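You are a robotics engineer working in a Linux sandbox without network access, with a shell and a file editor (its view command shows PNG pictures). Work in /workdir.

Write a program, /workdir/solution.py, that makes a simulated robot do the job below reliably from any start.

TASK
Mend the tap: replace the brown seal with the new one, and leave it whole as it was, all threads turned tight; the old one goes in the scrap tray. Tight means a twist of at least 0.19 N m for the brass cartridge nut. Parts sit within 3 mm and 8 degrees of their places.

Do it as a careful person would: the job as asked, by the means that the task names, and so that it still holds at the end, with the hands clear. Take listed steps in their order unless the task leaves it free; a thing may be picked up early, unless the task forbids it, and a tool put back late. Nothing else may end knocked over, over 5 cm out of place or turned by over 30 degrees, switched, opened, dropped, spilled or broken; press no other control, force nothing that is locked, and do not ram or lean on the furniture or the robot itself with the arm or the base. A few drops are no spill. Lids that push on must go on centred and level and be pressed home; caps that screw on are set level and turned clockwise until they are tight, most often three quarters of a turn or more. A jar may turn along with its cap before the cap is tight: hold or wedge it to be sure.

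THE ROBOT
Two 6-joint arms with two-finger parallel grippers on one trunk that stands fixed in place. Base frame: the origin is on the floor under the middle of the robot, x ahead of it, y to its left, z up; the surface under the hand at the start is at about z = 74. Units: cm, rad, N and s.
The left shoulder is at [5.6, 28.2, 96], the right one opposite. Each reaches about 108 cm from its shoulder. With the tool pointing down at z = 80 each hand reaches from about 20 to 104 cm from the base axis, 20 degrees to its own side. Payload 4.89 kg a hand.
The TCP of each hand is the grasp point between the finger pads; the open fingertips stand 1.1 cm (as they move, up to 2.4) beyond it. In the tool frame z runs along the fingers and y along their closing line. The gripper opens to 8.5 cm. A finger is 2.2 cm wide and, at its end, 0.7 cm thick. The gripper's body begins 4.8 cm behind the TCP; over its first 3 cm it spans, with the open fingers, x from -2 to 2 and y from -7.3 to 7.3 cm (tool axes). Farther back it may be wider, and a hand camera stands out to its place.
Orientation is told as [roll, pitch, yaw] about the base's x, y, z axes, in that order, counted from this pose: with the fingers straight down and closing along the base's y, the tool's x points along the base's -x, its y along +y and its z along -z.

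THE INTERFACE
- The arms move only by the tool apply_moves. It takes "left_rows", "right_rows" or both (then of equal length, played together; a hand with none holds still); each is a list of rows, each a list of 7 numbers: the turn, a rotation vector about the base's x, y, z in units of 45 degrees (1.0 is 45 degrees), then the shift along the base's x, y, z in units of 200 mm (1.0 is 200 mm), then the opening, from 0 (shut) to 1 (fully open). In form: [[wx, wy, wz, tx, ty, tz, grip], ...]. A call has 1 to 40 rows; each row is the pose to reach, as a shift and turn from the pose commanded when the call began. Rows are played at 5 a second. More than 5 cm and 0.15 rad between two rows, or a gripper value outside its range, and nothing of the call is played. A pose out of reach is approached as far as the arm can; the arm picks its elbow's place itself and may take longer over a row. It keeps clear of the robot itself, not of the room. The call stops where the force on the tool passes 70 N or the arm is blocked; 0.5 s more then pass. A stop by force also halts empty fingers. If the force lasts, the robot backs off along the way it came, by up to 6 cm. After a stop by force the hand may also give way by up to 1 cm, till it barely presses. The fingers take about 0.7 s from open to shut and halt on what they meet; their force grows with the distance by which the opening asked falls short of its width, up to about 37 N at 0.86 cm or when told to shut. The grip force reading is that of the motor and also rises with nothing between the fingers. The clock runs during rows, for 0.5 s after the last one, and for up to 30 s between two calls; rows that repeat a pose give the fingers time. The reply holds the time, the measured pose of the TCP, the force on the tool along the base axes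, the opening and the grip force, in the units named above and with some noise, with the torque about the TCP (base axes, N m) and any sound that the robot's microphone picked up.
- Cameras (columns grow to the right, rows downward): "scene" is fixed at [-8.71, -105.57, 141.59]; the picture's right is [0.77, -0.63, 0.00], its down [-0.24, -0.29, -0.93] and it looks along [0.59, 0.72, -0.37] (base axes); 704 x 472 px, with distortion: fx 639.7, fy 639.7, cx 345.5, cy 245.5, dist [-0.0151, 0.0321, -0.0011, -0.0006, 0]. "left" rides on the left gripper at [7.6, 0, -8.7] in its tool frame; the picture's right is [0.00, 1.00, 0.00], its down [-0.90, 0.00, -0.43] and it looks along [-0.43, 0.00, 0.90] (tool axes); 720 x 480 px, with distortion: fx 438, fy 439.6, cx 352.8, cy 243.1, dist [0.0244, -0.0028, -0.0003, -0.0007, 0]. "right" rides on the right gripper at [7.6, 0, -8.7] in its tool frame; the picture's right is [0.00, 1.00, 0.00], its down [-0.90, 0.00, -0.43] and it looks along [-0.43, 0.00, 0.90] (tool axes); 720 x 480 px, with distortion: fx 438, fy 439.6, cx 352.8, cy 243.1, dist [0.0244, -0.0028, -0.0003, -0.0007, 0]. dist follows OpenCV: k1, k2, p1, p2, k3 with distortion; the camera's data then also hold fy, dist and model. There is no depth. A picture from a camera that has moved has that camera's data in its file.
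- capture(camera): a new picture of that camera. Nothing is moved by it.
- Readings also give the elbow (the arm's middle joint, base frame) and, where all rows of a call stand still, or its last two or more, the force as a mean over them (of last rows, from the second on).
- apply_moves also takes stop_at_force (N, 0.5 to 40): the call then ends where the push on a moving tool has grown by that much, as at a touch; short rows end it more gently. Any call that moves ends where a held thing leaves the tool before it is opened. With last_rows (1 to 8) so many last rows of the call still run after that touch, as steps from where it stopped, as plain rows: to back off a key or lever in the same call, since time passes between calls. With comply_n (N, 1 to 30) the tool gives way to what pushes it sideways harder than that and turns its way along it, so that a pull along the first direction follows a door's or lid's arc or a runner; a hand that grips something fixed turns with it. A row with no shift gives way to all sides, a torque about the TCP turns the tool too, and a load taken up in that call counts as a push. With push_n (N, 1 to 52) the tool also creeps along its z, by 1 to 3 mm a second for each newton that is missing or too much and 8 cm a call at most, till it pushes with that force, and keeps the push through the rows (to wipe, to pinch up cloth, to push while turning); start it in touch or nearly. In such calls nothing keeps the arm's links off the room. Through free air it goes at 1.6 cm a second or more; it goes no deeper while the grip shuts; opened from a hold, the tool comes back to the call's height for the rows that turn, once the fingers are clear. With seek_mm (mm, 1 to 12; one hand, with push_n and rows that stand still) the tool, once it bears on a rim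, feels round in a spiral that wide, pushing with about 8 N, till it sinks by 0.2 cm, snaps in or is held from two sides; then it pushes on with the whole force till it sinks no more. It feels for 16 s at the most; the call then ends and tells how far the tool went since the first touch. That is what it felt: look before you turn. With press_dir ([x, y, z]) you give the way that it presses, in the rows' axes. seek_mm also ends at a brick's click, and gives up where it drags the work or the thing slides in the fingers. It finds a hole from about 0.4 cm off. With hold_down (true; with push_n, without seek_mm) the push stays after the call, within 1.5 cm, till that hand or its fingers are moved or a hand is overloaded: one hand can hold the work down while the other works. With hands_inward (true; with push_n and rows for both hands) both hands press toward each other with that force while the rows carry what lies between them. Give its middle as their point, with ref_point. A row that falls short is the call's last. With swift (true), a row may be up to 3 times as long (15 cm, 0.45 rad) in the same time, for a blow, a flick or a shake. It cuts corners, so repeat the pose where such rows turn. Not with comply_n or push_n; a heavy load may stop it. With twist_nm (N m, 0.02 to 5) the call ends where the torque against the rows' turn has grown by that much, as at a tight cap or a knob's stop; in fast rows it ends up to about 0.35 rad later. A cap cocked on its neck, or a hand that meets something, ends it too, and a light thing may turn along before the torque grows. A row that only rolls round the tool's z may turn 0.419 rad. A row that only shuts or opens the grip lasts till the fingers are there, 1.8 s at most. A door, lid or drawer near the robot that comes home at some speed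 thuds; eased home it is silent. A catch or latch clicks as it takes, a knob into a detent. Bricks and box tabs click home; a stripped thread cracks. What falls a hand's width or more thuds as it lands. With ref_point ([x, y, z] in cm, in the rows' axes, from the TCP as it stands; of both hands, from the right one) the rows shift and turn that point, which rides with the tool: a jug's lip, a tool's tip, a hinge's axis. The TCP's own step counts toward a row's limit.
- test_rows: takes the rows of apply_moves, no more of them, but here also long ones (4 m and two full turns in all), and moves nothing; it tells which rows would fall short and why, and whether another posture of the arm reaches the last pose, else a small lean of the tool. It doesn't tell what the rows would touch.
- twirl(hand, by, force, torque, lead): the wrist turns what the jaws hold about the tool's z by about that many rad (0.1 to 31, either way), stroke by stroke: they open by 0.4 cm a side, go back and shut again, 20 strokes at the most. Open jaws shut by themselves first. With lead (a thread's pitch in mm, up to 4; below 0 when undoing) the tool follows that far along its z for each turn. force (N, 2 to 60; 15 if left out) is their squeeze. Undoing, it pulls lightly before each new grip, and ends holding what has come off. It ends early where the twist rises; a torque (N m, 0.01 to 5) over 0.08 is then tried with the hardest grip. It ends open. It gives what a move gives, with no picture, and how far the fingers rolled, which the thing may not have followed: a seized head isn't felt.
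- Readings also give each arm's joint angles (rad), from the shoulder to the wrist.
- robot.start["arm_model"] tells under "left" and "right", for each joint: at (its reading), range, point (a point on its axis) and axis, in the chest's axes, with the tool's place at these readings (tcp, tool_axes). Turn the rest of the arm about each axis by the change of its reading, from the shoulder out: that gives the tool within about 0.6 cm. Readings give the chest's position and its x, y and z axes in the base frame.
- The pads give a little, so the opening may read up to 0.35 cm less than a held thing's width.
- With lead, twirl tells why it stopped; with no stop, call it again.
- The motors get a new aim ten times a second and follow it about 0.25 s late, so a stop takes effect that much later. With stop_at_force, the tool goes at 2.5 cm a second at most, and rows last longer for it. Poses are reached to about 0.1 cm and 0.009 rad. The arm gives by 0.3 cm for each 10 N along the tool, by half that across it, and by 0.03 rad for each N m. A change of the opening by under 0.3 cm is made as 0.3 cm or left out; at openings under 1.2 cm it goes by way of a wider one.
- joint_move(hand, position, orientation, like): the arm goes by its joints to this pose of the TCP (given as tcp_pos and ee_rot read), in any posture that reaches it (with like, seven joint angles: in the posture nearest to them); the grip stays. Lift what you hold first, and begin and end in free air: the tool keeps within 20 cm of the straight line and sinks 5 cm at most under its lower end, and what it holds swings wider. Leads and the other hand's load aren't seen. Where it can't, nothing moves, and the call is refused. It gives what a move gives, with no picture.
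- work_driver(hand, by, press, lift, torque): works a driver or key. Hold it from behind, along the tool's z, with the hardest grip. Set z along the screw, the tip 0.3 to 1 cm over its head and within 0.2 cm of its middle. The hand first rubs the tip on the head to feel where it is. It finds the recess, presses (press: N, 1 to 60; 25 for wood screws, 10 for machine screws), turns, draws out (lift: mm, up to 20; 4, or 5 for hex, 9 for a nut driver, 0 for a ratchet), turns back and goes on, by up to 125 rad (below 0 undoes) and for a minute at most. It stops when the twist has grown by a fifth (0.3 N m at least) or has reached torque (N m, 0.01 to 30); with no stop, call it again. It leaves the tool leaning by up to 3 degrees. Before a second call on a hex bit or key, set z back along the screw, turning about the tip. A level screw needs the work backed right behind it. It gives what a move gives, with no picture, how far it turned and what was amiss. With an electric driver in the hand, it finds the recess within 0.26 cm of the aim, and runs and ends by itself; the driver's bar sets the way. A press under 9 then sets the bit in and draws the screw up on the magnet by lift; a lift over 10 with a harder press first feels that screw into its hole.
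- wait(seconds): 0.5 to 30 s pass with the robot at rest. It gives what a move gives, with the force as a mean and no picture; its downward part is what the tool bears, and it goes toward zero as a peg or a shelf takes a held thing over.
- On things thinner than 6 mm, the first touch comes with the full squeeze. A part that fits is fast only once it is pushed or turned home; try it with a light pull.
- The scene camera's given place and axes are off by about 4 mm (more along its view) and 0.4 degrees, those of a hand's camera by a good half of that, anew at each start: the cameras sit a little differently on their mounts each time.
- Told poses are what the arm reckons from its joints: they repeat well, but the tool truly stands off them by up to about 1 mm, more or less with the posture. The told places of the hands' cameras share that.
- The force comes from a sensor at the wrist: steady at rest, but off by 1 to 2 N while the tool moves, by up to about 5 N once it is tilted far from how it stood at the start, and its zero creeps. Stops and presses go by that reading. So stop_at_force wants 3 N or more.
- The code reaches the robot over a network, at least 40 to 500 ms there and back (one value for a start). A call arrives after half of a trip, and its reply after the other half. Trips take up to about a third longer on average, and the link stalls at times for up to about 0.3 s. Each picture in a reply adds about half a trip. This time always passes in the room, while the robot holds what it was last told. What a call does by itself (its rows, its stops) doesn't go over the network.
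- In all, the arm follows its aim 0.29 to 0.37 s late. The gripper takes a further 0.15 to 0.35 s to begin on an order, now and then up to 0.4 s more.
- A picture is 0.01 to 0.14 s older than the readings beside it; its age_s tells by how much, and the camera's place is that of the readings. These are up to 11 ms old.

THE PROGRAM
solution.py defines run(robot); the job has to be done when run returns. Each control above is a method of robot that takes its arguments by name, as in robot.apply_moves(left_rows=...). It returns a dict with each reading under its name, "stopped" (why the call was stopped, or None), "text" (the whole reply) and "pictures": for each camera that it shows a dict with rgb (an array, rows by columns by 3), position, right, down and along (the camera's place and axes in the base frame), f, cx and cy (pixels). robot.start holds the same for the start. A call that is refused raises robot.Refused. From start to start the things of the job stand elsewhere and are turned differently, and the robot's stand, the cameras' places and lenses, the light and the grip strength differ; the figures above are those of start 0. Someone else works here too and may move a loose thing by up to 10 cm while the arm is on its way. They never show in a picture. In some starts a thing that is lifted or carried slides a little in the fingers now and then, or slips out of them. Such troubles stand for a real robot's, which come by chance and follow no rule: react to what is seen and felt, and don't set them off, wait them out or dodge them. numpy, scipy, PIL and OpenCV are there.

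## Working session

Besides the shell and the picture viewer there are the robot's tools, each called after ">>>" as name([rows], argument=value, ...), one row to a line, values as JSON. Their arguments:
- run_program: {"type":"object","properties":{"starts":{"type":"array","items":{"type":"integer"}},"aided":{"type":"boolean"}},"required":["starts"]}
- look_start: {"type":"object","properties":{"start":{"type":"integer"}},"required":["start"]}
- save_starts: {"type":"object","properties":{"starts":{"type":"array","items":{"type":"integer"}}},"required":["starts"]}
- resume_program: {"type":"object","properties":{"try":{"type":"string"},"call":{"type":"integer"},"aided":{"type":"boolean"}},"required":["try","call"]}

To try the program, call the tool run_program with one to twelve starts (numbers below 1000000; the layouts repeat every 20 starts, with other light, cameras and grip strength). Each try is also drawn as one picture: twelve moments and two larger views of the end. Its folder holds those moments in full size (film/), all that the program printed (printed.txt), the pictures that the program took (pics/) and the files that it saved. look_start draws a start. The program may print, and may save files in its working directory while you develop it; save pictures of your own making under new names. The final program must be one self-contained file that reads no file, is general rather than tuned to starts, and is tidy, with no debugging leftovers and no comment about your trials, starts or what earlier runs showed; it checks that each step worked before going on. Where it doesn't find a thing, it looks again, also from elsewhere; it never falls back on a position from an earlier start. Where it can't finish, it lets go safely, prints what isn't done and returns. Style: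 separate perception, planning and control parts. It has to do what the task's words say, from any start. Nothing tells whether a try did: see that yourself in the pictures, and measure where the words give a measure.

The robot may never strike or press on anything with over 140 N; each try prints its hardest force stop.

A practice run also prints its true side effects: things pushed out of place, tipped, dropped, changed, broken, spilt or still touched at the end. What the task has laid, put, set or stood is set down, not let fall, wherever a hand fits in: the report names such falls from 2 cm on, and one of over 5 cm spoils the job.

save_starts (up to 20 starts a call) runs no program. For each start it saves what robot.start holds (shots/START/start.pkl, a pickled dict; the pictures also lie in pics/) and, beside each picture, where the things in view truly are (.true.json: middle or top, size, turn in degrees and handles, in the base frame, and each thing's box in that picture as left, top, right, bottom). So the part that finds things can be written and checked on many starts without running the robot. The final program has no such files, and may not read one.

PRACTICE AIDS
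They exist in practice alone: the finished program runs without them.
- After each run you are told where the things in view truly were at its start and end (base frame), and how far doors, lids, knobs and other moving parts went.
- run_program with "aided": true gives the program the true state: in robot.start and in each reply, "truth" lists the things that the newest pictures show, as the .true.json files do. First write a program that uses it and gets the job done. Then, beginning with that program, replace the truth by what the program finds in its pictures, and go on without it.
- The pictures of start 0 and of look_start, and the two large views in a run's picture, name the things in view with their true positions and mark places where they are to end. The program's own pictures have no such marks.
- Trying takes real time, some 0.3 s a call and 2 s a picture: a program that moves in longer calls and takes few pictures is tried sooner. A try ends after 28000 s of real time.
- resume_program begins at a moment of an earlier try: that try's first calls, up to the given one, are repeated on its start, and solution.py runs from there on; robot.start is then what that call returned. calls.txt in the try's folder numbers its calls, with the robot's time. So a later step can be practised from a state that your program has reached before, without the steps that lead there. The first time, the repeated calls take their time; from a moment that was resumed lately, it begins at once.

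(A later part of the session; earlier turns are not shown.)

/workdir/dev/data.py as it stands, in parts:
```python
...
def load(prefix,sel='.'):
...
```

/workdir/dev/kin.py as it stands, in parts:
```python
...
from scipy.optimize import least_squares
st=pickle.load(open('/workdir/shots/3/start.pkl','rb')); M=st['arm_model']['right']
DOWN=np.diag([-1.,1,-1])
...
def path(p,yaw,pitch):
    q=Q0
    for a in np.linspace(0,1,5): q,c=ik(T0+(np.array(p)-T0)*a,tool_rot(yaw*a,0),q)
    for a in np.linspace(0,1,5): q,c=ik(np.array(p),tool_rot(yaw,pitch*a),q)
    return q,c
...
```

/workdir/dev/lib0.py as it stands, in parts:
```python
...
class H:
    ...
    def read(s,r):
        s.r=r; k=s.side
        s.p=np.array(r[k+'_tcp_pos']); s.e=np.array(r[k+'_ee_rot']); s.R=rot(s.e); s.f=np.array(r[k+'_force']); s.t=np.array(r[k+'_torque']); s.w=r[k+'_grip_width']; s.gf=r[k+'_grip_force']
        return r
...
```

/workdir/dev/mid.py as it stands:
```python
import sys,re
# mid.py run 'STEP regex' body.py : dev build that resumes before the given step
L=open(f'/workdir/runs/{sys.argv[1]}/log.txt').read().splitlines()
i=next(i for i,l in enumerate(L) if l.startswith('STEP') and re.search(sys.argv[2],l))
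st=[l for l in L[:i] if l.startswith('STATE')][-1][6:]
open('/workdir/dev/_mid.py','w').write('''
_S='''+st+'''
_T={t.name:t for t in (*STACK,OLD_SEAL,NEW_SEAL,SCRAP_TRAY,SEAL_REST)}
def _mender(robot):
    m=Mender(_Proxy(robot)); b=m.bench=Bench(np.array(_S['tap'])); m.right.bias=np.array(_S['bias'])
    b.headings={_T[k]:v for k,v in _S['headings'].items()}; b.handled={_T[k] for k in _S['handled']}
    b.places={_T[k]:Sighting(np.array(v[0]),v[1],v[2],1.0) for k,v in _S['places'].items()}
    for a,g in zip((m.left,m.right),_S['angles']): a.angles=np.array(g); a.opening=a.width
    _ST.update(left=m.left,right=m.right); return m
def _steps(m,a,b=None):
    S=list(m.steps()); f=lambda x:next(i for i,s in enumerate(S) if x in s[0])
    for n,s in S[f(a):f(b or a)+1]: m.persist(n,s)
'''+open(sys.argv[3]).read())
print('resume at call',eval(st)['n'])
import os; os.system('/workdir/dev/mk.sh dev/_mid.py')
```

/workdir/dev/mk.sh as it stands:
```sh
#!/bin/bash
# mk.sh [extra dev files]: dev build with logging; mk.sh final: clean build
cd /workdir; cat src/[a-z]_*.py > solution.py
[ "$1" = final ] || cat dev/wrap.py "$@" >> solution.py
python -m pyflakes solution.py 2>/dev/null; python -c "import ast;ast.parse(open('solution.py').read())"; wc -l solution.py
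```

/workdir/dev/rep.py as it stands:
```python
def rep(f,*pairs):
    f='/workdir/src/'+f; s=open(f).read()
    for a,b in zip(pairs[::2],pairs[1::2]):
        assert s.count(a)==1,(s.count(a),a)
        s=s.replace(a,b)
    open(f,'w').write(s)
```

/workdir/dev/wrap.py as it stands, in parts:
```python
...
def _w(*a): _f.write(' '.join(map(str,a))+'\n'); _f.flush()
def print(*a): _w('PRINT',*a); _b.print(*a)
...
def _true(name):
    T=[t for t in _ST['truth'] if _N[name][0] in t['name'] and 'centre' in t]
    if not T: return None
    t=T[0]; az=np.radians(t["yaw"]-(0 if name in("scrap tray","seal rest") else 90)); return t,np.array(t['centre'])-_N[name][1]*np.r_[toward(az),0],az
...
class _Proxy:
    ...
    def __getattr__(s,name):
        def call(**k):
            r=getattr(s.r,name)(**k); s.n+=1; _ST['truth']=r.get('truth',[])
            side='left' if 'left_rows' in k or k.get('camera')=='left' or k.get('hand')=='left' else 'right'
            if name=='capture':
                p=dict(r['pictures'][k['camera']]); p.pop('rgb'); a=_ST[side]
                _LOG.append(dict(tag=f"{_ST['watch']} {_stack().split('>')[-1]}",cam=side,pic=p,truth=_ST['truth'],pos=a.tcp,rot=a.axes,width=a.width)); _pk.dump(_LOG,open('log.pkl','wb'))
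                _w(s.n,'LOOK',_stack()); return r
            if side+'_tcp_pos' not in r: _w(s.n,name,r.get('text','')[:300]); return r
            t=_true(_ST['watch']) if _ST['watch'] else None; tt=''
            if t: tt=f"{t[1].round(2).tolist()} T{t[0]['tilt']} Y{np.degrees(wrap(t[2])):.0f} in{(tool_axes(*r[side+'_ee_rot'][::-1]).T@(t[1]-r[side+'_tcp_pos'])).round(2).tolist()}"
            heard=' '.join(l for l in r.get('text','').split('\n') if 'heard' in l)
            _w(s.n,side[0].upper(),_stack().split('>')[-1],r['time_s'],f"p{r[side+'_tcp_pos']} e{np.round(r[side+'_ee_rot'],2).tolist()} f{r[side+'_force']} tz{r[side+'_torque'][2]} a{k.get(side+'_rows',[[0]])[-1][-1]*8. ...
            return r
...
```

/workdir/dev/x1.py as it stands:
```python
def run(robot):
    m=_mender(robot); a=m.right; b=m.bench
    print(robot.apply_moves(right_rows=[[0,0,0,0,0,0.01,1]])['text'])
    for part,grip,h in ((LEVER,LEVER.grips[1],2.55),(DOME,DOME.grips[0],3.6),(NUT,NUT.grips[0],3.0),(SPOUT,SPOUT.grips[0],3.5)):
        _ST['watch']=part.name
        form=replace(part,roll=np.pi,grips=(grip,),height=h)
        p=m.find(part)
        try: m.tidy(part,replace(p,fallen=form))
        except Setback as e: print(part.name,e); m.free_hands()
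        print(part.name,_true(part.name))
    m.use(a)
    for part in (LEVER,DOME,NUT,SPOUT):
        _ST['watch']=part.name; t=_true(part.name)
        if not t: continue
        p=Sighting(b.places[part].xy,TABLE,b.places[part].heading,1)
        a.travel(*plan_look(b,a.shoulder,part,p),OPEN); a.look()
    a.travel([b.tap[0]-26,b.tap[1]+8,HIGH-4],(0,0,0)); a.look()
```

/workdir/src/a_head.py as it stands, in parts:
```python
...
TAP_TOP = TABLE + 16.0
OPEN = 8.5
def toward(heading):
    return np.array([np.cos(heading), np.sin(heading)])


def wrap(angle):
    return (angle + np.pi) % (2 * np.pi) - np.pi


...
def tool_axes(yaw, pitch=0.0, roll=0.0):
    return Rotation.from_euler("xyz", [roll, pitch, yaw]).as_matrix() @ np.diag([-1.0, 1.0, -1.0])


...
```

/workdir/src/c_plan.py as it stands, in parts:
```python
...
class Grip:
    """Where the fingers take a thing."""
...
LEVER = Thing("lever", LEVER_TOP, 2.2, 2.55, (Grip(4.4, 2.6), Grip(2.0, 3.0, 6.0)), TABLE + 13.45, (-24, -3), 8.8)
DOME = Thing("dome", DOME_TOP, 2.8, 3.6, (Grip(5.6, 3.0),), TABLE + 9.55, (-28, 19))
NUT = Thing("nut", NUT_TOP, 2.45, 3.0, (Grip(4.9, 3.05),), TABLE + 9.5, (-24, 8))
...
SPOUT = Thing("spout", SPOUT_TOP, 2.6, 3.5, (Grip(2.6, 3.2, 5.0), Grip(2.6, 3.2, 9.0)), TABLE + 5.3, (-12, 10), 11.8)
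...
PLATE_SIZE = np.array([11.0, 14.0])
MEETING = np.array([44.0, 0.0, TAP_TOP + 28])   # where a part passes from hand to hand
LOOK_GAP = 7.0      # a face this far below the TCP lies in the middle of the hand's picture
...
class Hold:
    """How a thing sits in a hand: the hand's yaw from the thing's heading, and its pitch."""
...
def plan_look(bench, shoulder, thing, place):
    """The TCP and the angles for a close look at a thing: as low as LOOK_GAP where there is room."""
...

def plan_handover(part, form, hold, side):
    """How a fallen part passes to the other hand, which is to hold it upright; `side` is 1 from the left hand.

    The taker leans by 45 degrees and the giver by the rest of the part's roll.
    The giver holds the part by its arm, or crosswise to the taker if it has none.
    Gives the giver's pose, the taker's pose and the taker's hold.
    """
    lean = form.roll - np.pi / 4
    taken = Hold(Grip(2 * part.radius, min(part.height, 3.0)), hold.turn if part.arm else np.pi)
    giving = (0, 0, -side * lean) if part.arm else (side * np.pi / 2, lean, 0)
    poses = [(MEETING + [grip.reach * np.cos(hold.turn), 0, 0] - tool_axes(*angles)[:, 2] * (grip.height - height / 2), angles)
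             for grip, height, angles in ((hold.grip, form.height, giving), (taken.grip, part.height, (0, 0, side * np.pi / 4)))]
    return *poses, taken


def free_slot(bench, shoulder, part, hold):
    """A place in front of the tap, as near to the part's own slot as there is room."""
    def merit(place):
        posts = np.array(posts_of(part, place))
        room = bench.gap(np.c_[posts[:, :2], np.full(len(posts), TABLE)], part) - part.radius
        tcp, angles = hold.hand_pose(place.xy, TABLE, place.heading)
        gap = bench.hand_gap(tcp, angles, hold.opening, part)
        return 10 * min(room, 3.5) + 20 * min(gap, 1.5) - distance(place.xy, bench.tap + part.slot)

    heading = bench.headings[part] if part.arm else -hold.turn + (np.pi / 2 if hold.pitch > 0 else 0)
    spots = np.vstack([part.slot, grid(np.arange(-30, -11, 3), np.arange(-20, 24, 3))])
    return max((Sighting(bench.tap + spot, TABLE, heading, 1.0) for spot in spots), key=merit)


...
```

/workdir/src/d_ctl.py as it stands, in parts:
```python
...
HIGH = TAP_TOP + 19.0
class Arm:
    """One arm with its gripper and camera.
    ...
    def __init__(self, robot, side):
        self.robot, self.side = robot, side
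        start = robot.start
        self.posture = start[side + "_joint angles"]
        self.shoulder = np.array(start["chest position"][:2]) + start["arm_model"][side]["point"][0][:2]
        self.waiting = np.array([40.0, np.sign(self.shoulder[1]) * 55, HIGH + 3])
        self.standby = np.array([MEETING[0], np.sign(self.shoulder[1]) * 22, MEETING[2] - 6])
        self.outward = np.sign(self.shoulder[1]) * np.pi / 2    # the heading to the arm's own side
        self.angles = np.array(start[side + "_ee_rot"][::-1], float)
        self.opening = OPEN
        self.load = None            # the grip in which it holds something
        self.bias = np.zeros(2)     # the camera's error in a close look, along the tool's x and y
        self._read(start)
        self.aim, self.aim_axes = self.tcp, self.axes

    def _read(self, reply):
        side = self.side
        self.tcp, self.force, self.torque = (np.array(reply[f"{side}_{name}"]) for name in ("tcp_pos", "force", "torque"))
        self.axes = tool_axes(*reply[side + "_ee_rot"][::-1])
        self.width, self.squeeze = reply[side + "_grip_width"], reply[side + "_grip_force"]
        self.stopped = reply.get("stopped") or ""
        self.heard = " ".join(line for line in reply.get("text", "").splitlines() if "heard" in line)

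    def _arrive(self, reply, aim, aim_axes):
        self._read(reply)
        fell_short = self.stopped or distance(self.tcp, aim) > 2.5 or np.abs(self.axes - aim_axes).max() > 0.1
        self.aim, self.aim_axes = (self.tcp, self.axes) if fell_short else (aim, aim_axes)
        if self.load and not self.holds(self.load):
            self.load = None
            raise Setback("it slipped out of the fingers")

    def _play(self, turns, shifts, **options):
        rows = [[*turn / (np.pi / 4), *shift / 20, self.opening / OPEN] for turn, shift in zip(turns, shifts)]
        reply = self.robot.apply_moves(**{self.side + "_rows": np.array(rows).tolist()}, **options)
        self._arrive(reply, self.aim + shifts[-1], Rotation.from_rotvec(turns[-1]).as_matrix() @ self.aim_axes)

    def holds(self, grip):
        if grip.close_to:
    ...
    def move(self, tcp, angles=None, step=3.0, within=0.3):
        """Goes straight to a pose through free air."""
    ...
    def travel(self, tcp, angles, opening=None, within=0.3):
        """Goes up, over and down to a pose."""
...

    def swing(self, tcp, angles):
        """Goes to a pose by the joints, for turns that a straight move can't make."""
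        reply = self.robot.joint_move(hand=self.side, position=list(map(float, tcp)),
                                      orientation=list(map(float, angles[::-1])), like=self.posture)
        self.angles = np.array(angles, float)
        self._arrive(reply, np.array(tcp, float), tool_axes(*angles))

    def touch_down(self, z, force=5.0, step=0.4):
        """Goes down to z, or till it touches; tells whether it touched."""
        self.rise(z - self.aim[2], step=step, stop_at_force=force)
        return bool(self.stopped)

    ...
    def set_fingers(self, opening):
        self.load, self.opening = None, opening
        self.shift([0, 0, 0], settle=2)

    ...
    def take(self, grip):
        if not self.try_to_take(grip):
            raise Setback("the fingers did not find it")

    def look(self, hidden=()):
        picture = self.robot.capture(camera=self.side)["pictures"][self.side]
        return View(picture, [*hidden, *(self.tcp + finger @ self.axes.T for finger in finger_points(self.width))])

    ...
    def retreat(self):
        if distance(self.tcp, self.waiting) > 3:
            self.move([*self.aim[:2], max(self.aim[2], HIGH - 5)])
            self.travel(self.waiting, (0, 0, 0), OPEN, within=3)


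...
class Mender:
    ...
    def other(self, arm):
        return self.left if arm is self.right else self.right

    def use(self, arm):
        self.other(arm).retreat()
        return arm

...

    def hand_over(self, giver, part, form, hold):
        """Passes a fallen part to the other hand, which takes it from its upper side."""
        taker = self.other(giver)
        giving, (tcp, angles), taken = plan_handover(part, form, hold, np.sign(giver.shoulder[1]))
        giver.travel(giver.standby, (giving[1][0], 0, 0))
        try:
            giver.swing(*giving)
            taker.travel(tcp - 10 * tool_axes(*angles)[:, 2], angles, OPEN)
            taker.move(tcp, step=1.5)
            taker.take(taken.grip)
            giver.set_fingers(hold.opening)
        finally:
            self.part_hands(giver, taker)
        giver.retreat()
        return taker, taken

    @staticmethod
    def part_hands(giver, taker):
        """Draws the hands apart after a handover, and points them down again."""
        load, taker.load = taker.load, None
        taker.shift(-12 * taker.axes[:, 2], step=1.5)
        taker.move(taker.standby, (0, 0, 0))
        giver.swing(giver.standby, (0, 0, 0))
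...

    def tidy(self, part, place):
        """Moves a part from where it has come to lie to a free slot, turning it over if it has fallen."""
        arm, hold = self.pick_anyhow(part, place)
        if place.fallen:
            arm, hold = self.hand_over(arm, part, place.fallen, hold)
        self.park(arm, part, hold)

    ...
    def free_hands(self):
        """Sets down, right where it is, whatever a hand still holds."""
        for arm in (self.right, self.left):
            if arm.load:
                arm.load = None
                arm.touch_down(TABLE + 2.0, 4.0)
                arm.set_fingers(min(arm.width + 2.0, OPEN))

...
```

>>> resume_program(try="041_start12", call=128, aided=true)

```text
start 12: the program crashed; ended at 295 s after 14 calls; force stops 0; side effects: tap lever is still touched; picture: runs/044_start12/film.png
truly, at the start (base frame, cm): new seal middle [76.2, -34.0, 75.7], turned -121.0 degrees; chrome spout middle [70.0, -2.4, 81.0], turned -140.0 degrees; white bearing ring middle [73.0, -6.0, 83.2], turned -90.0 degrees; chrome dome middle [73.0, -6.0, 85.4], turned -90.0 degrees; tap lever middle [69.7, -6.0, 88.7], turned -90.0 degrees; brown seal middle [73.0, -6.0, 79.0], turned -90.0 degrees; scrap tray top [76.0, 24.0, 74.4], turned -90.0 degrees; scrap tray middle [76.0, 24.0, 75.2], turned -90.0 degrees
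truly, at the end (base frame, cm): new seal middle [76.2, -34.0, 75.7], turned -121.0 degrees; chrome spout middle [58.1, 7.5, 75.7], turned -141.0 degrees; white bearing ring middle [60.0, -7.0, 74.3], turned -89.0 degrees; chrome dome middle [45.0, 12.9, 75.8], turned -90.0 degrees; blue cartridge middle [73.0, -6.0, 86.0], turned -90.0 degrees; brass cartridge nut middle [49.0, 2.0, 75.5], turned -99.0 degrees; tap lever middle [46.7, -22.0, 110.2], turned -90.0 degrees; brown seal middle [73.0, -6.0, 78.9], turned -90.0 degrees; scrap tray top [76.0, 24.0, 74.4], turned -90.0 degrees; flow meter middle [66.2, 57.5, 79.3], turned -90.0 degrees; flow meter middle [66.2, 50.9, 79.3], turned -90.0 degrees; flow meter middle [66.2, 64.1, 79.3], turned -90.0 degrees
.0, 1.426, 2.126, 1.569, 1.468]
right_elbow: [28.6, -26.38, 128.51]
right joints allow a turn about the tool's z of: [1.571, -4.538]
chest position: [0.0, -0.01, 95.98]
chest axes: [[1.0, 0.0, 0.0], [0.0, 1.0, 0.0], [0.0, 0.0, 1.0]]
Traceback (most recent call last):
  File "solution.py", line 782, in hand_over
    giver.swing(*giving)
    ~~~~~~~~~~~^^^^^^^^^
  File "solution.py", line 571, in swing
    reply = self.robot.joint_move(hand=self.side, position=list(map(float, tcp)),
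  File "solution.py", line 1176, in call
    r=getattr(s.r,name)(**k); s.n+=1; _ST['truth']=r.get('truth',[])
Refused: it found no way there; nothing moved

During handling of the above exception, another exception occurred:

Traceback (most recent call last):
  File "solution.py", line 1226, in run
    try: m.tidy(part,replace(p,fallen=form))
         ~~~~~~^^^^^^^^^^^^^^^^^^^^^^^^^^^^^
  File "solution.py", line 805, in tidy
    arm, hold = self.hand_over(arm, part, place.fallen, hold)
                ~~~~~~~~~~~~~~^^^^^^^^^^^^^^^^^^^^^^^^^^^^^^^
  File "solution.py", line 788, in hand_over
    self.part_hands(giver, taker)
    ~~~~~~~~~~~~~~~^^^^^^^^^^^^^^
  File "solution.py", line 796, in part_hands
    taker.shift(-12 * taker.axes[:, 2], step=1.5)
    ~~~~~~~~~~~^^^^^^^^^^^^^^^^^^^^^^^^^^^^^^^^^^
  File "solution.py", line 520, in shift
    self._play(shares * np.zeros(3), shares * np.array(by, float), **options)
    ~~~~~~~~~~^^^^^^^^^^^^^^^^^^^^^^^^^^^^^^^^^^^^^^^^^^^^^^^^^^^^^^^^^^^^^^^
  File "solution.py", line 509, in _play
    reply = self.robot.apply_moves(**{self.side + "_rows": np.array(rows).tolist()}, **options)
  File "solution.py", line 1176, in call
    r=getattr(s.r,name)(**k); s.n+=1; _ST['truth']=r.get('truth',[])
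Refused: 1.0011764705882353 is not a number from 0 to 1
```

```bash
cd /workdir && python - <<'E'
import sys,re; sys.path.insert(0,'dev')
from rep import rep
s=open('src/d_ctl.py').read()
a=s.index('    def swing'); b=s.index('    def touch_down'); s=s[:a]+s[b:]
a=s.index('    def hand_over'); b=s.index('    def tidy')
s=s[:a]+'''    def hand_over(self, giver, part, form, hold):
        """Passes a fallen part to the other hand, which takes it from its upper side."""
        taker = self.other(giver)
        giving, (tcp, angles), taken = plan_handover(part, form, hold, np.sign(giver.shoulder[1]))
        ready = tcp - 12 * tool_axes(*angles)[:, 2]
        giver.travel(giving[0], (giving[1][0], 0, 0))
        try:
            giver.move(*giving)
            taker.travel(ready, angles, OPEN)
            taker.move(tcp, step=1.5)
            taker.take(taken.grip)
            giver.set_fingers(hold.opening)
            taker.move(ready, step=1.5)
        except Setback:
            taker.retreat()
            raise
        finally:
            giver.move(giver.aim + [0, np.sign(giver.shoulder[1]) * 15, -6], (0, 0, 0))
        giver.retreat()
        return taker, taken

'''+s[b:]
open('src/d_ctl.py','w').write(s)
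rep('d_ctl.py','''        self.posture = start[side + "_joint angles"]\n''','','''        self.standby = np.array([MEETING[0], np.sign(self.shoulder[1]) * 22, MEETING[2] - 6])\n''','',
'''    def _arrive(self, reply, aim, aim_axes):
        self._read(reply)
''','''    def _play(self, turns, shifts, **options):
        rows = [[*turn / (np.pi / 4), *shift / 20, self.opening / OPEN] for turn, shift in zip(turns, shifts)]
        self._read(self.robot.apply_moves(**{self.side + "_rows": np.array(rows).tolist()}, **options))
        aim, aim_axes = self.aim + shifts[-1], Rotation.from_rotvec(turns[-1]).as_matrix() @ self.aim_axes
''','''    def _play(self, turns, shifts, **options):
        rows = [[*turn / (np.pi / 4), *shift / 20, self.opening / OPEN] for turn, shift in zip(turns, shifts)]
        reply = self.robot.apply_moves(**{self.side + "_rows": np.array(rows).tolist()}, **options)
        self._arrive(reply, self.aim + shifts[-1], Rotation.from_rotvec(turns[-1]).as_matrix() @ self.aim_axes)

''','')
s=open('src/c_plan.py').read()
a=s.index('def plan_handover'); b=s.index('def free_slot')
s=s[:a]+'''def plan_handover(part, form, hold, side):
    """How a fallen part passes to the other hand, which is to hold it upright; `side` is 1 from the left hand.

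    Both hands lean inward. For an upturned part the giver points up, which it does by way of pointing ahead.
    The giver holds a part by its arm; where there is none, the two pairs of fingers cross.
    Gives the giver's pose, the taker's pose and the taker's hold.
    """
    upturned, lean = form.roll == np.pi, np.pi / 4
    giving, taking = (0, -np.pi * upturned, -side * lean), (0, 0, side * lean)
    if upturned and not part.arm:
        taking = (-side * np.pi / 2, lean, 0)
    elif not part.arm:
        giving = (side * np.pi / 2, lean, 0)
    along = -np.cos(hold.turn) * tool_axes(*giving)[:, 0]
    taken = Hold(Grip(2 * part.radius, min(part.height, 3.0)), 0.0 if along[0] > 0 else np.pi)
    poses = [(MEETING + grip.reach * along - tool_axes(*angles)[:, 2] * (grip.height - height / 2), angles)
             for grip, height, angles in ((hold.grip, form.height, giving), (taken.grip, part.height, taking))]
    return *poses, taken


'''+s[b:]
open('src/c_plan.py','w').write(s)
E
sed -i 's/a.opening=a.width/a.opening=min(a.width,OPEN)/' dev/mid.py; python dev/mid.py 041_start12 'old seal' dev/x1.py
```

```text
1224 solution.py
resume at call 128
```

>>> resume_program(try="041_start12", call=128, aided=true)

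```text
start 12: the program crashed; ended at 310 s after 19 calls; force stops 0; side effects: tap lever is still touched; picture: runs/045_start12/film.png
truly, at the start (base frame, cm): new seal middle [76.2, -34.0, 75.7], turned -121.0 degrees; chrome spout middle [70.0, -2.4, 81.0], turned -140.0 degrees; white bearing ring middle [73.0, -6.0, 83.2], turned -90.0 degrees; chrome dome middle [73.0, -6.0, 85.4], turned -90.0 degrees; tap lever middle [69.7, -6.0, 88.7], turned -90.0 degrees; brown seal middle [73.0, -6.0, 79.0], turned -90.0 degrees; scrap tray top [76.0, 24.0, 74.4], turned -90.0 degrees; scrap tray middle [76.0, 24.0, 75.2], turned -90.0 degrees
truly, at the end (base frame, cm): new seal middle [76.2, -34.0, 75.7], turned -121.0 degrees; chrome spout middle [58.1, 7.5, 75.7], turned -141.0 degrees; white bearing ring middle [60.0, -7.0, 74.3], turned -89.0 degrees; chrome dome middle [45.0, 12.9, 75.8], turned -90.0 degrees; blue cartridge middle [73.0, -6.0, 86.0], turned -90.0 degrees; brass cartridge nut middle [49.0, 2.0, 75.5], turned -99.0 degrees; tap lever middle [52.9, -16.0, 109.3], turned -90.0 degrees; brown seal middle [73.0, -6.0, 78.9], turned -90.0 degrees; scrap tray top [76.0, 24.0, 74.4], turned -90.0 degrees; flow meter middle [66.2, 57.5, 79.3], turned -90.0 degrees; flow meter middle [66.2, 50.9, 79.3], turned -90.0 degrees; flow meter middle [66.2, 64.1, 79.3], turned -90.0 degrees
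time_s: 272.6
left_tcp_pos: [39.99, 55.0, 111.96]
left_ee_rot: [-0.002, 0.0, 0.0]
left_force: [-1.6, -0.1, -0.1]
left_torque: [0.0, -0.21, -0.01]
left_grip_width: 8.51
left_grip_force: 0.0
left_joint angles: [-0.744, -0.37, 0.0, 1.927, 1.557, 1.569, -0.744]
left_elbow: [-4.78, 31.11, 135.59]
right_tcp_pos: [57.85, 7.82, 83.47]
right_ee_rot: [-0.003, 0.002, -0.89]
right_force: [0.4, 0.2, -0.3]
right_torque: [-0.01, 0.06, -0.01]
right_grip_width: 8.47
right_grip_force: 0.2
right_joint angles: [0.578, 0.702, 0.0, 1.426, 2.126, 1.569, 1.468]
right_elbow: [28.6, -26.38, 128.51]
right joints allow a turn about the tool's z of: [1.571, -4.538]
chest position: [0.0, -0.01, 95.98]
chest axes: [[1.0, 0.0, 0.0], [0.0, 1.0, 0.0], [0.0, 0.0, 1.0]]
Traceback (most recent call last):
  File "solution.py", line 1215, in run
    try: m.tidy(part,replace(p,fallen=form))
         ~~~~~~^^^^^^^^^^^^^^^^^^^^^^^^^^^^^
  File "solution.py", line 794, in tidy
    arm, hold = self.hand_over(arm, part, place.fallen, hold)
                ~~~~~~~~~~~~~~^^^^^^^^^^^^^^^^^^^^^^^^^^^^^^^
  File "solution.py", line 776, in hand_over
    giver.move(*giving)
    ~~~~~~~~~~^^^^^^^^^
  File "solution.py", line 543, in move
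    self._glide(tcp, angles, step)
    ~~~~~~~~~~~^^^^^^^^^^^^^^^^^^^
  File "solution.py", line 532, in _glide
    self._play(Rotation.from_matrix(rotations @ self.aim_axes.T).as_rotvec(), shares * (tcp - self.aim))
    ~~~~~~~~~~^^^^^^^^^^^^^^^^^^^^^^^^^^^^^^^^^^^^^^^^^^^^^^^^^^^^^^^^^^^^^^^^^^^^^^^^^^^^^^^^^^^^^^^^^^
  File "solution.py", line 504, in _play
    self._read(self.robot.apply_moves(**{self.side + "_rows": np.array(rows).tolist()}, **options))
               ~~~~~~~~~~~~~~~~~~~~~~^^^^^^^^^^^^^^^^^^^^^^^^^^^^^^^^^^^^^^^^^^^^^^^^^^^^^^^^^^^^^
  File "solution.py", line 1165, in call
    r=getattr(s.r,name)(**k); s.n+=1; _ST['truth']=r.get('truth',[])
Refused: row 1 steps farther than a row can; nothing moved
```

```bash
cd /workdir && python - <<'E'
s=open('dev/wrap.py').read()
s=s.replace("            return r\n        return call","            if 'short' in r.get('text','') or 'reach' in r.get('text',''): _w('   TEXT',[l for l in r['text'].splitlines() if 'short' in l or 'reach' in l],r[side+'_joint angles'])\n            return r\n        return call")
open('dev/wrap.py','w').write(s)
import pickle,numpy as np
st=pickle.load(open('shots/3/start.pkl','rb'))
for k in ('left','right'): print(k,st['arm_model'][k]['range'],np.round(st['arm_model'][k]['point'],1).tolist(),np.round(st['arm_model'][k]['axis'],2).tolist())
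E
tail -n 8 runs/045_start12/log.txt | cut -c1-200; ls runs/045_start12
```

```text
left [[-2.96706, 2.96706], [-1.65806, 1.95477], [0.0, 0.0], [0.03491, 2.86234], [-1.15192, 4.76475], [-2.96706, 2.96706], [-3.05433, 3.05433]] [[6.0, 42.0, 0.0], [3.1, 28.5, 0.0], [3.1, 28.5, 0.0], [8.0, 40.9, 42.4], [45.8, 32.9, 36.1], [43.2, 20.4, 36.1], [53.0, 18.4, 26.1]] [[0.0, 0.0, -1.0], [0.21, 0.98, 0.0], [0.0, 0.0, 0.0], [0.21, 0.98, 0.0], [-0.21, -0.98, 0.0], [0.98, -0.21, 0.0], [-0.0, 0.0, 1.0]]
right [[-2.96706, 2.96706], [-1.65806, 1.95477], [0.0, 0.0], [0.03491, 2.86234], [-1.15192, 4.76475], [-2.96706, 2.96706], [-3.05433, 3.05433]] [[6.0, -42.0, 0.0], [3.4, -28.4, 0.0], [3.4, -28.4, 0.0], [7.0, -41.1, 42.5], [45.2, -33.7, 37.9], [42.8, -21.2, 37.9], [52.6, -19.3, 27.9]] [[0.0, 0.0, 1.0], [-0.19, 0.98, 0.0], [0.0, 0.0, 0.0], [-0.19, 0.98, 0.0], [0.19, -0.98, 0.0], [-0.98, -0.19, -0.0], [-0.0, 0.0, -1.0]]
10 R hand_over 292.4 p[42.94, -9.19, 95.04] e[0.0, 0.0, -0.01] f[-0.1, 0.1, -1.6] tz-0.02 a0.0 w2.0 g44.9 [49.0, -9.3, 93.3] T0 Y-180 in[-6.06, -0.03, 1.74]  
11 R hand_over 295.1 p[50.04, -1.19, 116.77] e[0.0, -0.0, -0.0] f[0.1, -0.1, -1.5] tz-0.01 a0.0 w1.96 g45.8 [56.1, -1.2, 115.0] T0 Y-180 in[-6.06, 0.02, 1.78]  
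12 R hand_over 300.1 p[49.99, -1.27, 116.76] e[-2.67, -1.22, -3.13] f[-0.9, -1.0, 0.2] tz0.04 a0.0 w1.96 g45.2 [53.47, 0.95, 119.8] T108 Y-154 in[-1.64, -0.01, 4.85]  
13 R hand_over 301.6 p[50.08, -1.16, 116.98] e[-2.59, -0.95, 3.14] f[-1.6, -1.1, 0.4] tz-0.02 a0.0 w1.96 g44.4 [52.67, 1.25, 120.0] T120 Y-154 in[-0.96, 0.03, 4.55]  
14 R hand_over 302.6 p[50.15, -1.08, 117.04] e[-2.58, -0.94, 3.13] f[-1.4, -1.0, 0.4] tz-0.01 a0.0 w1.96 g44.8 [52.77, 1.25, 120.1] T120 Y-154 in[-0.95, -0.08, 4.55]  
15 R hand_over 303.6 p[50.15, -1.08, 117.04] e[-2.58, -0.94, 3.13] f[-1.5, -1.0, 0.6] tz-0.03 a0.0 w1.96 g45.0 [52.77, 1.25, 120.1] T120 Y-154 in[-0.95, -0.08, 4.55]  
16 R hand_over 308.2 p[50.1, -13.17, 112.33] e[0.12, -0.46, -0.0] f[0.4, -0.1, -1.0] tz0.01 a0.0 w1.96 g45.2 [56.6, -12.83, 111.9] T27 Y-177 in[-5.61, -0.04, 3.32]  
17 R hand_over 310.2 p[50.2, -16.03, 111.11] e[0.0, 0.0, 0.0] f[0.1, 0.2, -1.3] tz-0.01 a0.0 w1.96 g44.6 [56.2, -16.0, 109.3] T0 Y-180 in[-6.0, 0.0, 1.81]  
calls.txt
film
film.png
log.pkl
log.txt
pics
printed.txt
solution.py
```

```bash
cd /workdir && python - <<'E'
import sys,re; sys.path.insert(0,'dev')
from rep import rep
s=open('src/c_plan.py').read()
a=s.index('def plan_handover'); b=s.index('def free_slot')
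s=s[:a]+'''def plan_handover(part, form, hold, side):
    """How a fallen part passes to the other hand, which is to hold it upright; `side` is 1 from the left hand.

    Each hand leans by half of the part's roll, on a diagonal that keeps both wrists from lining up.
    The giver holds the part by its arm; where there is none, the two pairs of fingers cross.
    Gives the giver's pose, the taker's pose and the taker's hold.
    """
    yaw, lean = side * np.pi / 4, form.roll / 2
    giving, taking = (yaw, 0, -side * lean) if part.arm else (-yaw, -lean, 0), (yaw, 0, side * lean)
    taken = Hold(Grip(2 * part.radius, min(part.height, 3.0)), hold.turn if part.arm else np.pi)
    along = np.array([*toward(yaw - taken.turn), 0])
    poses = [(MEETING + grip.reach * along - tool_axes(*angles)[:, 2] * (grip.height - height / 2), angles)
             for grip, height, angles in ((hold.grip, form.height, giving), (taken.grip, part.height, taking))]
    return *poses, taken


'''+s[b:]
open('src/c_plan.py','w').write(s)
rep('c_plan.py','[44.0, 0.0, TAP_TOP + 28]','[50.0, 0.0, TAP_TOP + 22]')
rep('d_ctl.py','giver.move(giver.aim + [0, np.sign(giver.shoulder[1]) * 15, -6], (0, 0, 0))','giver.move(giving[0] - 15 * tool_axes(*giving[1])[:, 2], (0, 0, 0))')
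E
python dev/mid.py 041_start12 'old seal' dev/x1.py
```

```text
1221 solution.py
resume at call 128
```

>>> resume_program(try="041_start12", call=128, aided=true)

```text
start 12: the program ran to its end; ended at 561 s after 104 calls; force stops 0; side effects: none; picture: runs/046_start12/film.png
truly, at the start (base frame, cm): new seal middle [76.2, -34.0, 75.7], turned -121.0 degrees; chrome spout middle [70.0, -2.4, 81.0], turned -140.0 degrees; white bearing ring middle [73.0, -6.0, 83.2], turned -90.0 degrees; chrome dome middle [73.0, -6.0, 85.4], turned -90.0 degrees; tap lever middle [69.7, -6.0, 88.7], turned -90.0 degrees; brown seal middle [73.0, -6.0, 79.0], turned -90.0 degrees; scrap tray top [76.0, 24.0, 74.4], turned -90.0 degrees; scrap tray middle [76.0, 24.0, 75.2], turned -90.0 degrees
truly, at the end (base frame, cm): 
time_s: 272.6
left_tcp_pos: [39.99, 55.0, 111.96]
left_ee_rot: [-0.002, 0.0, 0.0]
left_force: [-1.6, -0.1, -0.1]
left_torque: [0.0, -0.21, -0.01]
left_grip_width: 8.51
left_grip_force: 0.0
left_joint angles: [-0.744, -0.37, 0.0, 1.927, 1.557, 1.569, -0.744]
left_elbow: [-4.78, 31.11, 135.59]
right_tcp_pos: [57.85, 7.82, 83.47]
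right_ee_rot: [-0.003, 0.002, -0.89]
right_force: [0.4, 0.2, -0.3]
right_torque: [-0.01, 0.06, -0.01]
right_grip_width: 8.47
right_grip_force: 0.2
right_joint angles: [0.578, 0.702, 0.0, 1.426, 2.126, 1.569, 1.468]
right_elbow: [28.6, -26.38, 128.51]
right joints allow a turn about the tool's z of: [1.571, -4.538]
chest position: [0.0, -0.01, 95.98]
chest axes: [[1.0, 0.0, 0.0], [0.0, 1.0, 0.0], [0.0, 0.0, 1.0]]
lever ({'name': 'tap lever', 'centre': [45.8, -8.9, 75.3], 'size': [4.4, 11.0, 2.6], 'yaw': 89.0, 'tilt': 180, 'foot_top_z': [74.0, 76.6]}, array([42.50050261, -8.84240706, 75.3       ]), np.float64(-0.017453292519943295))
dome None
nut None
spout None
```

```bash
cd /workdir && sed -i "/robot.start\['text'\]/d" dev/x1.py; grep -E 'hand_over|PRINT|TEXT|SEE|pick_any|lay_down' runs/046_start12/log.txt | sed -E 's/ f\[[^]]*\] tz[^ ]*//' | cut -c1-170 | head -70; python dev/m.py 046 3 0.6 .
```

```text
PRINT time_s: 272.6
  SEE lever [49.18, -9.58] L74.0 h179.2 score 0.97 err[0.02, -0.01] 0.2 T0 z75.3
9 R pick_anyhow 290.2 p[43.06, -9.16, 77.05] e[0.0, -0.0, -0.01] a0.0 w2.0 g45.1 [49.0, -9.2, 75.3] T0 Y-180 in[-5.94, 0.04, 1.76]  
10 R hand_over 292.4 p[42.95, -9.18, 95.05] e[0.0, 0.0, -0.01] a0.0 w2.0 g44.9 [48.9, -9.2, 93.3] T0 Y-180 in[-5.95, 0.06, 1.75]  
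11 R hand_over 294.7 p[44.51, 3.07, 112.07] e[0.0, 0.0, -0.79] a0.0 w2.0 g45.8 [48.83, -1.23, 110.3] T0 Y135 in[-6.1, 0.02, 1.76]  
12 R hand_over 298.3 p[44.51, 3.02, 112.02] e[1.57, 0.0, -0.79] a0.0 w2.0 g44.6 [50.59, 3.9, 112.0] T90 Y-151 in[-3.65, -0.02, 4.94]  
13 L hand_over 303.1 p[59.35, 9.38, 111.99] e[-1.57, 0.0, -0.78] a8.5 w8.51 g0.0 [50.96, 2.82, 112.0] T90 Y-171 in[1.31, -0.03, 10.57]  
14 L hand_over 305.7 p[50.85, 0.9, 112.05] e[-1.57, 0.0, -0.78] a8.5 w8.51 g0.1 [51.0, 2.47, 112.0] T90 Y-177 in[1.01, 0.05, -1.22]  
15 L hand_over 308.0 p[50.88, 0.91, 112.0] e[-1.57, 0.0, -0.78] a0.0 w4.4 g44.0 [50.78, 3.48, 112.0] T90 Y-159 in[1.89, 0.01, -1.75]  
16 R hand_over 309.8 p[44.53, 3.0, 112.03] e[1.57, -0.0, -0.79] a4.0 w3.96 g0.0 [50.56, 3.95, 112.0] T90 Y-150 in[-3.56, -0.03, 4.95]  
17 L hand_over 312.6 p[59.39, 9.42, 111.99] e[-1.57, 0.0, -0.78] a0.0 w4.4 g43.5 [59.17, 12.15, 112.0] T90 Y-154 in[2.09, -0.01, -1.77]  
18 R hand_over 317.3 p[33.97, -7.59, 112.07] e[-0.0, 0.0, 0.0] a4.0 w3.96 g0.1 [59.09, 12.3, 112.0] T90 Y-151 in[-25.16, 19.84, 0.03]  
19 R hand_over 318.4 p[33.97, -7.59, 112.05] e[0.0, 0.0, 0.0] a4.0 w3.96 g0.1 [59.06, 12.35, 112.0] T90 Y-150 in[-25.13, 19.89, 0.05]  
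20 R hand_over 322.6 p[39.99, -54.99, 112.01] e[-0.0, -0.0, 0.0] a8.5 w8.51 g0.0 [59.03, 12.4, 112.0] T90 Y-149 in[-19.17, 67.35, -0.09]  
21 L lay_down 327.5 p[48.97, -8.97, 94.97] e[0.0, -0.0, -0.02] a0.0 w4.4 g43.7 [42.5, -8.84, 93.7] T180 Y-1 in[6.48, 0.02, 1.24]  
22 L lay_down 329.9 p[49.02, -8.98, 81.54] e[0.0, -0.0, -0.02] a0.0 w4.4 g43.6 [42.5, -8.84, 80.2] T180 Y-1 in[6.53, 0.03, 1.31]  
23 L lay_down 334.2 p[49.04, -9.0, 76.57] e[0.0, -0.0, -0.02] a0.0 w4.4 g43.9 [42.5, -8.84, 75.3] T180 Y-1 in[6.55, 0.05, 1.24] SR 19  force on the tool changed by as muc
24 L lay_down 336.0 p[49.04, -9.0, 76.57] e[0.0, -0.0, -0.02] a6.4 w6.4 g0.1 [42.5, -8.84, 75.3] T180 Y-1 in[6.55, 0.05, 1.24]  
25 L lay_down 337.4 p[49.01, -9.0, 82.58] e[0.0, -0.0, -0.02] a6.4 w6.4 g0.0 [42.5, -8.84, 75.3] T180 Y-1 in[6.54, 0.03, 7.25]  
PRINT lever ({'name': 'tap lever', 'centre': [45.8, -8.9, 75.3], 'size': [4.4, 11.0, 2.6], 'yaw': 89.0, 'tilt': 180, 'foot_top_z': [74.0, 76.6]}, array([42.50050261, -8.8
  SEE dome [45.05, 12.42] L74.0 h-124.2 score 0.71 err[-0.12, -0.17] 55.8 T0 z75.8
33 R pick_anyhow 360.2 p[44.87, 12.78, 77.05] e[0.0, 0.0, -0.07] a0.0 w5.55 g44.9 [45.0, 12.7, 75.8] T0 Y-180 in[-0.14, -0.07, 1.25]  
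34 R hand_over 362.4 p[44.84, 12.7, 94.98] e[-0.0, 0.0, -0.07] a0.0 w5.55 g44.5 [45.0, 12.6, 93.8] T0 Y-180 in[-0.17, -0.09, 1.18]  
35 R hand_over 365.0 p[49.1, -0.88, 111.98] e[-0.0, -0.0, 0.79] a0.0 w5.55 g44.6 [49.2, -0.8, 110.7] T0 Y-131 in[-0.12, -0.01, 1.28]  
36 R hand_over 368.5 p[49.14, -0.82, 112.03] e[-1.89, -1.57, 2.67] a0.0 w5.55 g44.3 [50.0, 0.0, 112.1] T90 Y-135 in[-0.07, -0.02, 1.19]  
37 L hand_over 373.3 p[59.3, 9.37, 112.0] e[-1.57, 0.0, -0.78] a8.5 w8.51 g0.1 [50.0, 0.0, 112.1] T90 Y-135 in[-0.04, -0.07, 13.2]  
38 L hand_over 376.0 p[50.88, 0.9, 112.01] e[-1.57, 0.0, -0.78] a8.5 w8.51 g0.0 [50.0, 0.0, 112.1] T90 Y-135 in[-0.01, -0.09, 1.26]  
39 L hand_over 378.2 p[50.89, 0.92, 112.04] e[-1.58, 0.0, -0.78] a0.0 w5.55 g44.4 [50.0, 0.0, 112.0] T90 Y-135 in[-0.02, 0.05, 1.28]  
40 R hand_over 381.0 p[49.17, -0.84, 111.88] e[-1.48, -1.57, 2.26] a7.6 w7.7 g0.1 [50.0, 0.0, 111.9] T90 Y-135 in[-0.02, 0.01, 1.18]  
41 L hand_over 383.5 p[59.38, 9.39, 112.0] e[-1.58, 0.0, -0.78] a0.0 w5.55 g43.9 [58.5, 8.4, 112.0] T90 Y-135 in[-0.08, 0.01, 1.32]  
42 R hand_over 388.3 p[38.55, -11.43, 112.01] e[0.0, -0.0, 0.0] a7.6 w7.7 g0.1 [58.5, 8.4, 112.0] T90 Y-135 in[-19.99, 19.79, 0.13]  
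43 R hand_over 389.4 p[38.56, -11.43, 112.0] e[0.0, -0.0, 0.0] a7.6 w7.7 g0.0 [58.5, 8.4, 112.0] T90 Y-135 in[-19.98, 19.79, 0.08]  
44 R hand_over 393.4 p[39.98, -55.0, 111.99] e[0.0, -0.0, 0.0] a8.5 w8.51 g0.1 [58.5, 8.4, 112.0] T90 Y-135 in[-18.65, 63.36, 0.06]  
45 L lay_down 398.3 p[45.08, 12.97, 95.03] e[-0.0, 0.0, 0.0] a0.0 w5.55 g44.0 [45.1, 13.0, 93.7] T180 Y-94 in[-0.02, 0.04, 1.33]  
46 L lay_down 400.6 p[45.03, 12.99, 81.99] e[-0.0, 0.0, 0.0] a0.0 w5.55 g44.6 [45.1, 13.0, 80.7] T179 Y-94 in[-0.07, 0.02, 1.29]  
47 L lay_down 404.9 p[45.04, 12.99, 77.07] e[-0.0, 0.0, 0.0] a0.0 w5.55 g44.8 [45.1, 13.0, 75.8] T180 Y-94 in[-0.06, 0.02, 1.27] SR 19  force on the tool changed by as mu
48 L lay_down 406.7 p[45.04, 12.99, 77.07] e[-0.0, 0.0, 0.0] a7.6 w7.7 g0.1   
49 L lay_down 408.1 p[44.98, 13.0, 83.08] e[-0.0, 0.0, 0.0] a7.6 w7.7 g0.0   
PRINT dome None
  SEE nut [49.05, 1.62] L74.0 h-169.1 score 0.83 
57 R pick_anyhow 428.7 p[48.9, 1.9, 77.08] e[0.0, -0.0, -0.07] a0.0 w4.88 g44.3   
58 R hand_over 430.9 p[48.87, 1.9, 95.0] e[0.0, -0.0, -0.07] a0.0 w4.88 g44.1   
59 R hand_over 433.2 p[48.88, -1.12, 111.99] e[-0.0, -0.0, 0.79] a0.0 w4.88 g44.4   
60 R hand_over 436.8 p[48.86, -1.1, 112.0] e[-2.41, -1.56, -3.09] a0.0 w4.88 g44.4   
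61 L hand_over 441.5 p[59.5, 9.54, 112.03] e[-1.56, -0.0, -0.78] a8.5 w8.51 g0.1   
62 L hand_over 444.1 p[51.1, 1.1, 111.98] e[-1.56, -0.0, -0.78] a8.5 w8.51 g0.0   
63 L hand_over 446.1 p[51.11, 1.11, 112.02] e[-1.56, 0.0, -0.78] a0.0 w4.88 g44.3   
64 R hand_over 447.8 p[48.89, -1.07, 111.96] e[-2.13, -1.57, 2.91] a6.9 w6.92 g0.1   
65 L hand_over 450.4 p[59.57, 9.6, 112.0] e[-1.56, 0.0, -0.78] a0.0 w4.88 g44.1   
66 R hand_over 455.1 p[38.31, -11.71, 111.98] e[0.0, -0.0, 0.0] a6.9 w6.92 g0.0   
67 R hand_over 456.3 p[38.31, -11.71, 111.99] e[0.0, -0.0, 0.0] a6.9 w6.92 g0.1   
68 R hand_over 460.2 p[39.97, -55.01, 112.0] e[0.0, -0.0, 0.0] a8.5 w8.51 g0.0   
69 L lay_down 465.1 p[49.02, 2.08, 94.97] e[0.0, -0.0, 0.0] a0.0 w4.88 g44.4   
70 L lay_down 467.5 p[49.01, 2.03, 81.95] e[0.0, -0.0, 0.0] a0.0 w4.88 g44.0   
71 L lay_down 471.9 p[49.03, 2.03, 77.01] e[0.0, -0.0, 0.0] a0.0 w4.88 g44.5  SR 19  force on the tool changed by as much as was 
72 L lay_down 473.8 p[49.03, 2.03, 77.01] e[0.0, -0.0, 0.0] a6.9 w6.92 g0.0   
73 L lay_down 475.2 p[49.02, 2.04, 83.02] e[0.0, -0.0, 0.0] a6.9 w6.92 g0.0   
PRINT nut None
  SEE spout [60.84, 3.46] L74.0 h128.6 score 0.87 
83 R pick_anyhow 500.3 p[57.86, 7.68, 77.22] e[0.0, -0.0, -0.89] a0.0 w2.59 g44.7   
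84 R hand_over 502.4 p[57.8, 7.67, 95.02] e[0.0, -0.0, -0.89] a0.0 w2.59 g45.1   
85 R hand_over 505.0 p[45.51, 2.52, 112.01] e[-0.0, -0.0, -0.78] a0.0 w2.59 g44.7   
86 R hand_over 508.5 p[45.41, 2.51, 112.01] e[1.57, -0.0, -0.79] a0.0 w2.59 g44.9   
87 L hand_over 513.3 p[59.33, 9.32, 111.96] e[-1.57, -0.0, -0.79] a8.5 w8.51 g0.1   
88 L hand_over 515.8 p[50.91, 0.89, 112.03] e[-1.57, -0.0, -0.79] a8.5 w8.51 g0.0   
89 L hand_over 518.6 p[50.92, 0.88, 111.99] e[-1.57, 0.0, -0.79] a0.0 w5.22 g44.4   
90 R hand_over 520.6 p[45.43, 2.54, 111.97] e[1.57, -0.0, -0.79] a4.6 w4.59 g0.1   
91 L hand_over 523.1 p[59.34, 9.34, 112.02] e[-1.57, -0.0, -0.79] a0.0 w5.22 g44.5   
92 R hand_over 527.9 p[34.81, -8.08, 111.98] e[-0.0, -0.01, 0.0] a4.6 w4.59 g0.0   
93 R hand_over 529.1 p[34.8, -8.08, 111.99] e[-0.0, -0.01, 0.0] a4.6 w4.59 g0.0   
5 (1296, 576)
```

View /workdir/pics/a.png

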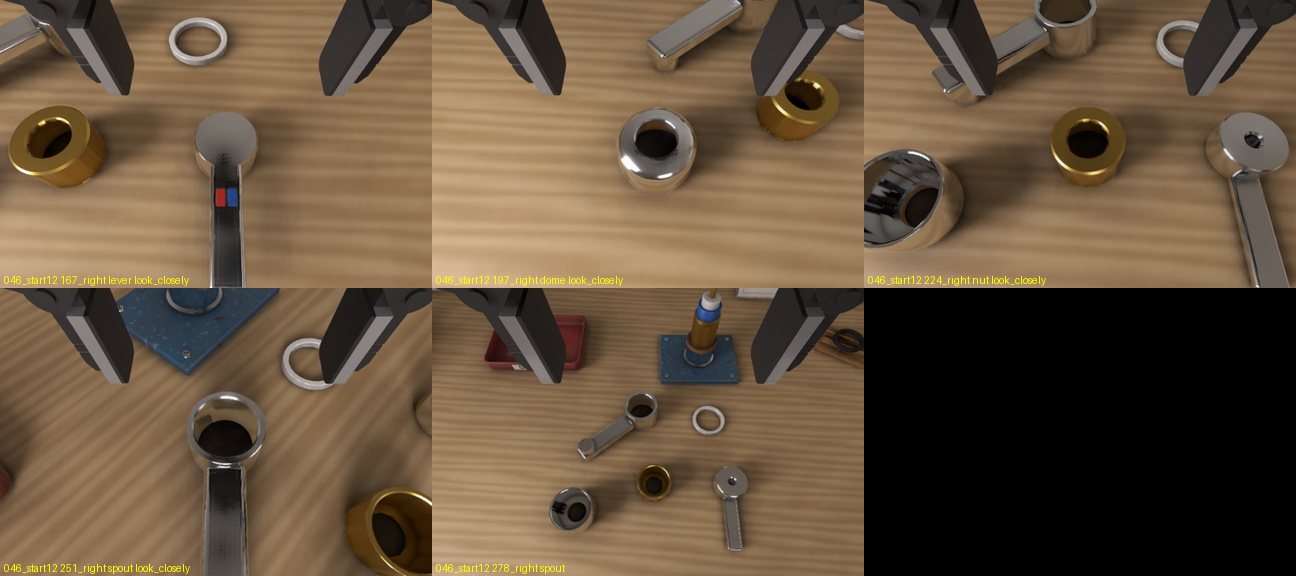

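```bash
cd /workdir && cat > dev/x3.py <<'E'
def _shots(m,tag):
    a=m.use(m.right); b=m.bench
    for part in (LEVER,DOME,NUT,SPOUT):
        _ST['watch']=part.name; p=b.places[part]
        a.travel(*plan_look(b,a.shoulder,part,p),OPEN); a.look()
        t=_true(part.name); print(tag,t and t[0])
    for s in ((-26,8),(-14,0)): a.travel([*b.tap+s,HIGH-4],(0,0,0)); a.look()
def run(robot):
    m=_mender(robot); a=m.right; b=m.bench; a.angles=np.zeros(3); m.left.angles=np.zeros(3)
    _shots(m,'up')
    Arm.holds=lambda s,g: s.width>0.3
    for part,grip,h in ((LEVER,Grip(2.0,2.5,6.0),2.55),(DOME,DOME.grips[0],3.6),(NUT,NUT.grips[0],3.0),(SPOUT,Grip(2.6,2.5,5.0),3.5)):
        _ST['watch']=part.name
        form=replace(part,roll=np.pi/2,grips=(grip,),height=h)
        try: m.tidy(part,replace(b.places[part],fallen=form))
        except Setback as e: print(part.name,e); m.free_hands()
    _shots(m,'side')
E
python dev/mid.py 041_start12 'old seal' dev/x3.py; tail -n1 runs/046_start12/calls.txt
```

```text
1221 solution.py
resume at call 128
232 561.2 s capture
```

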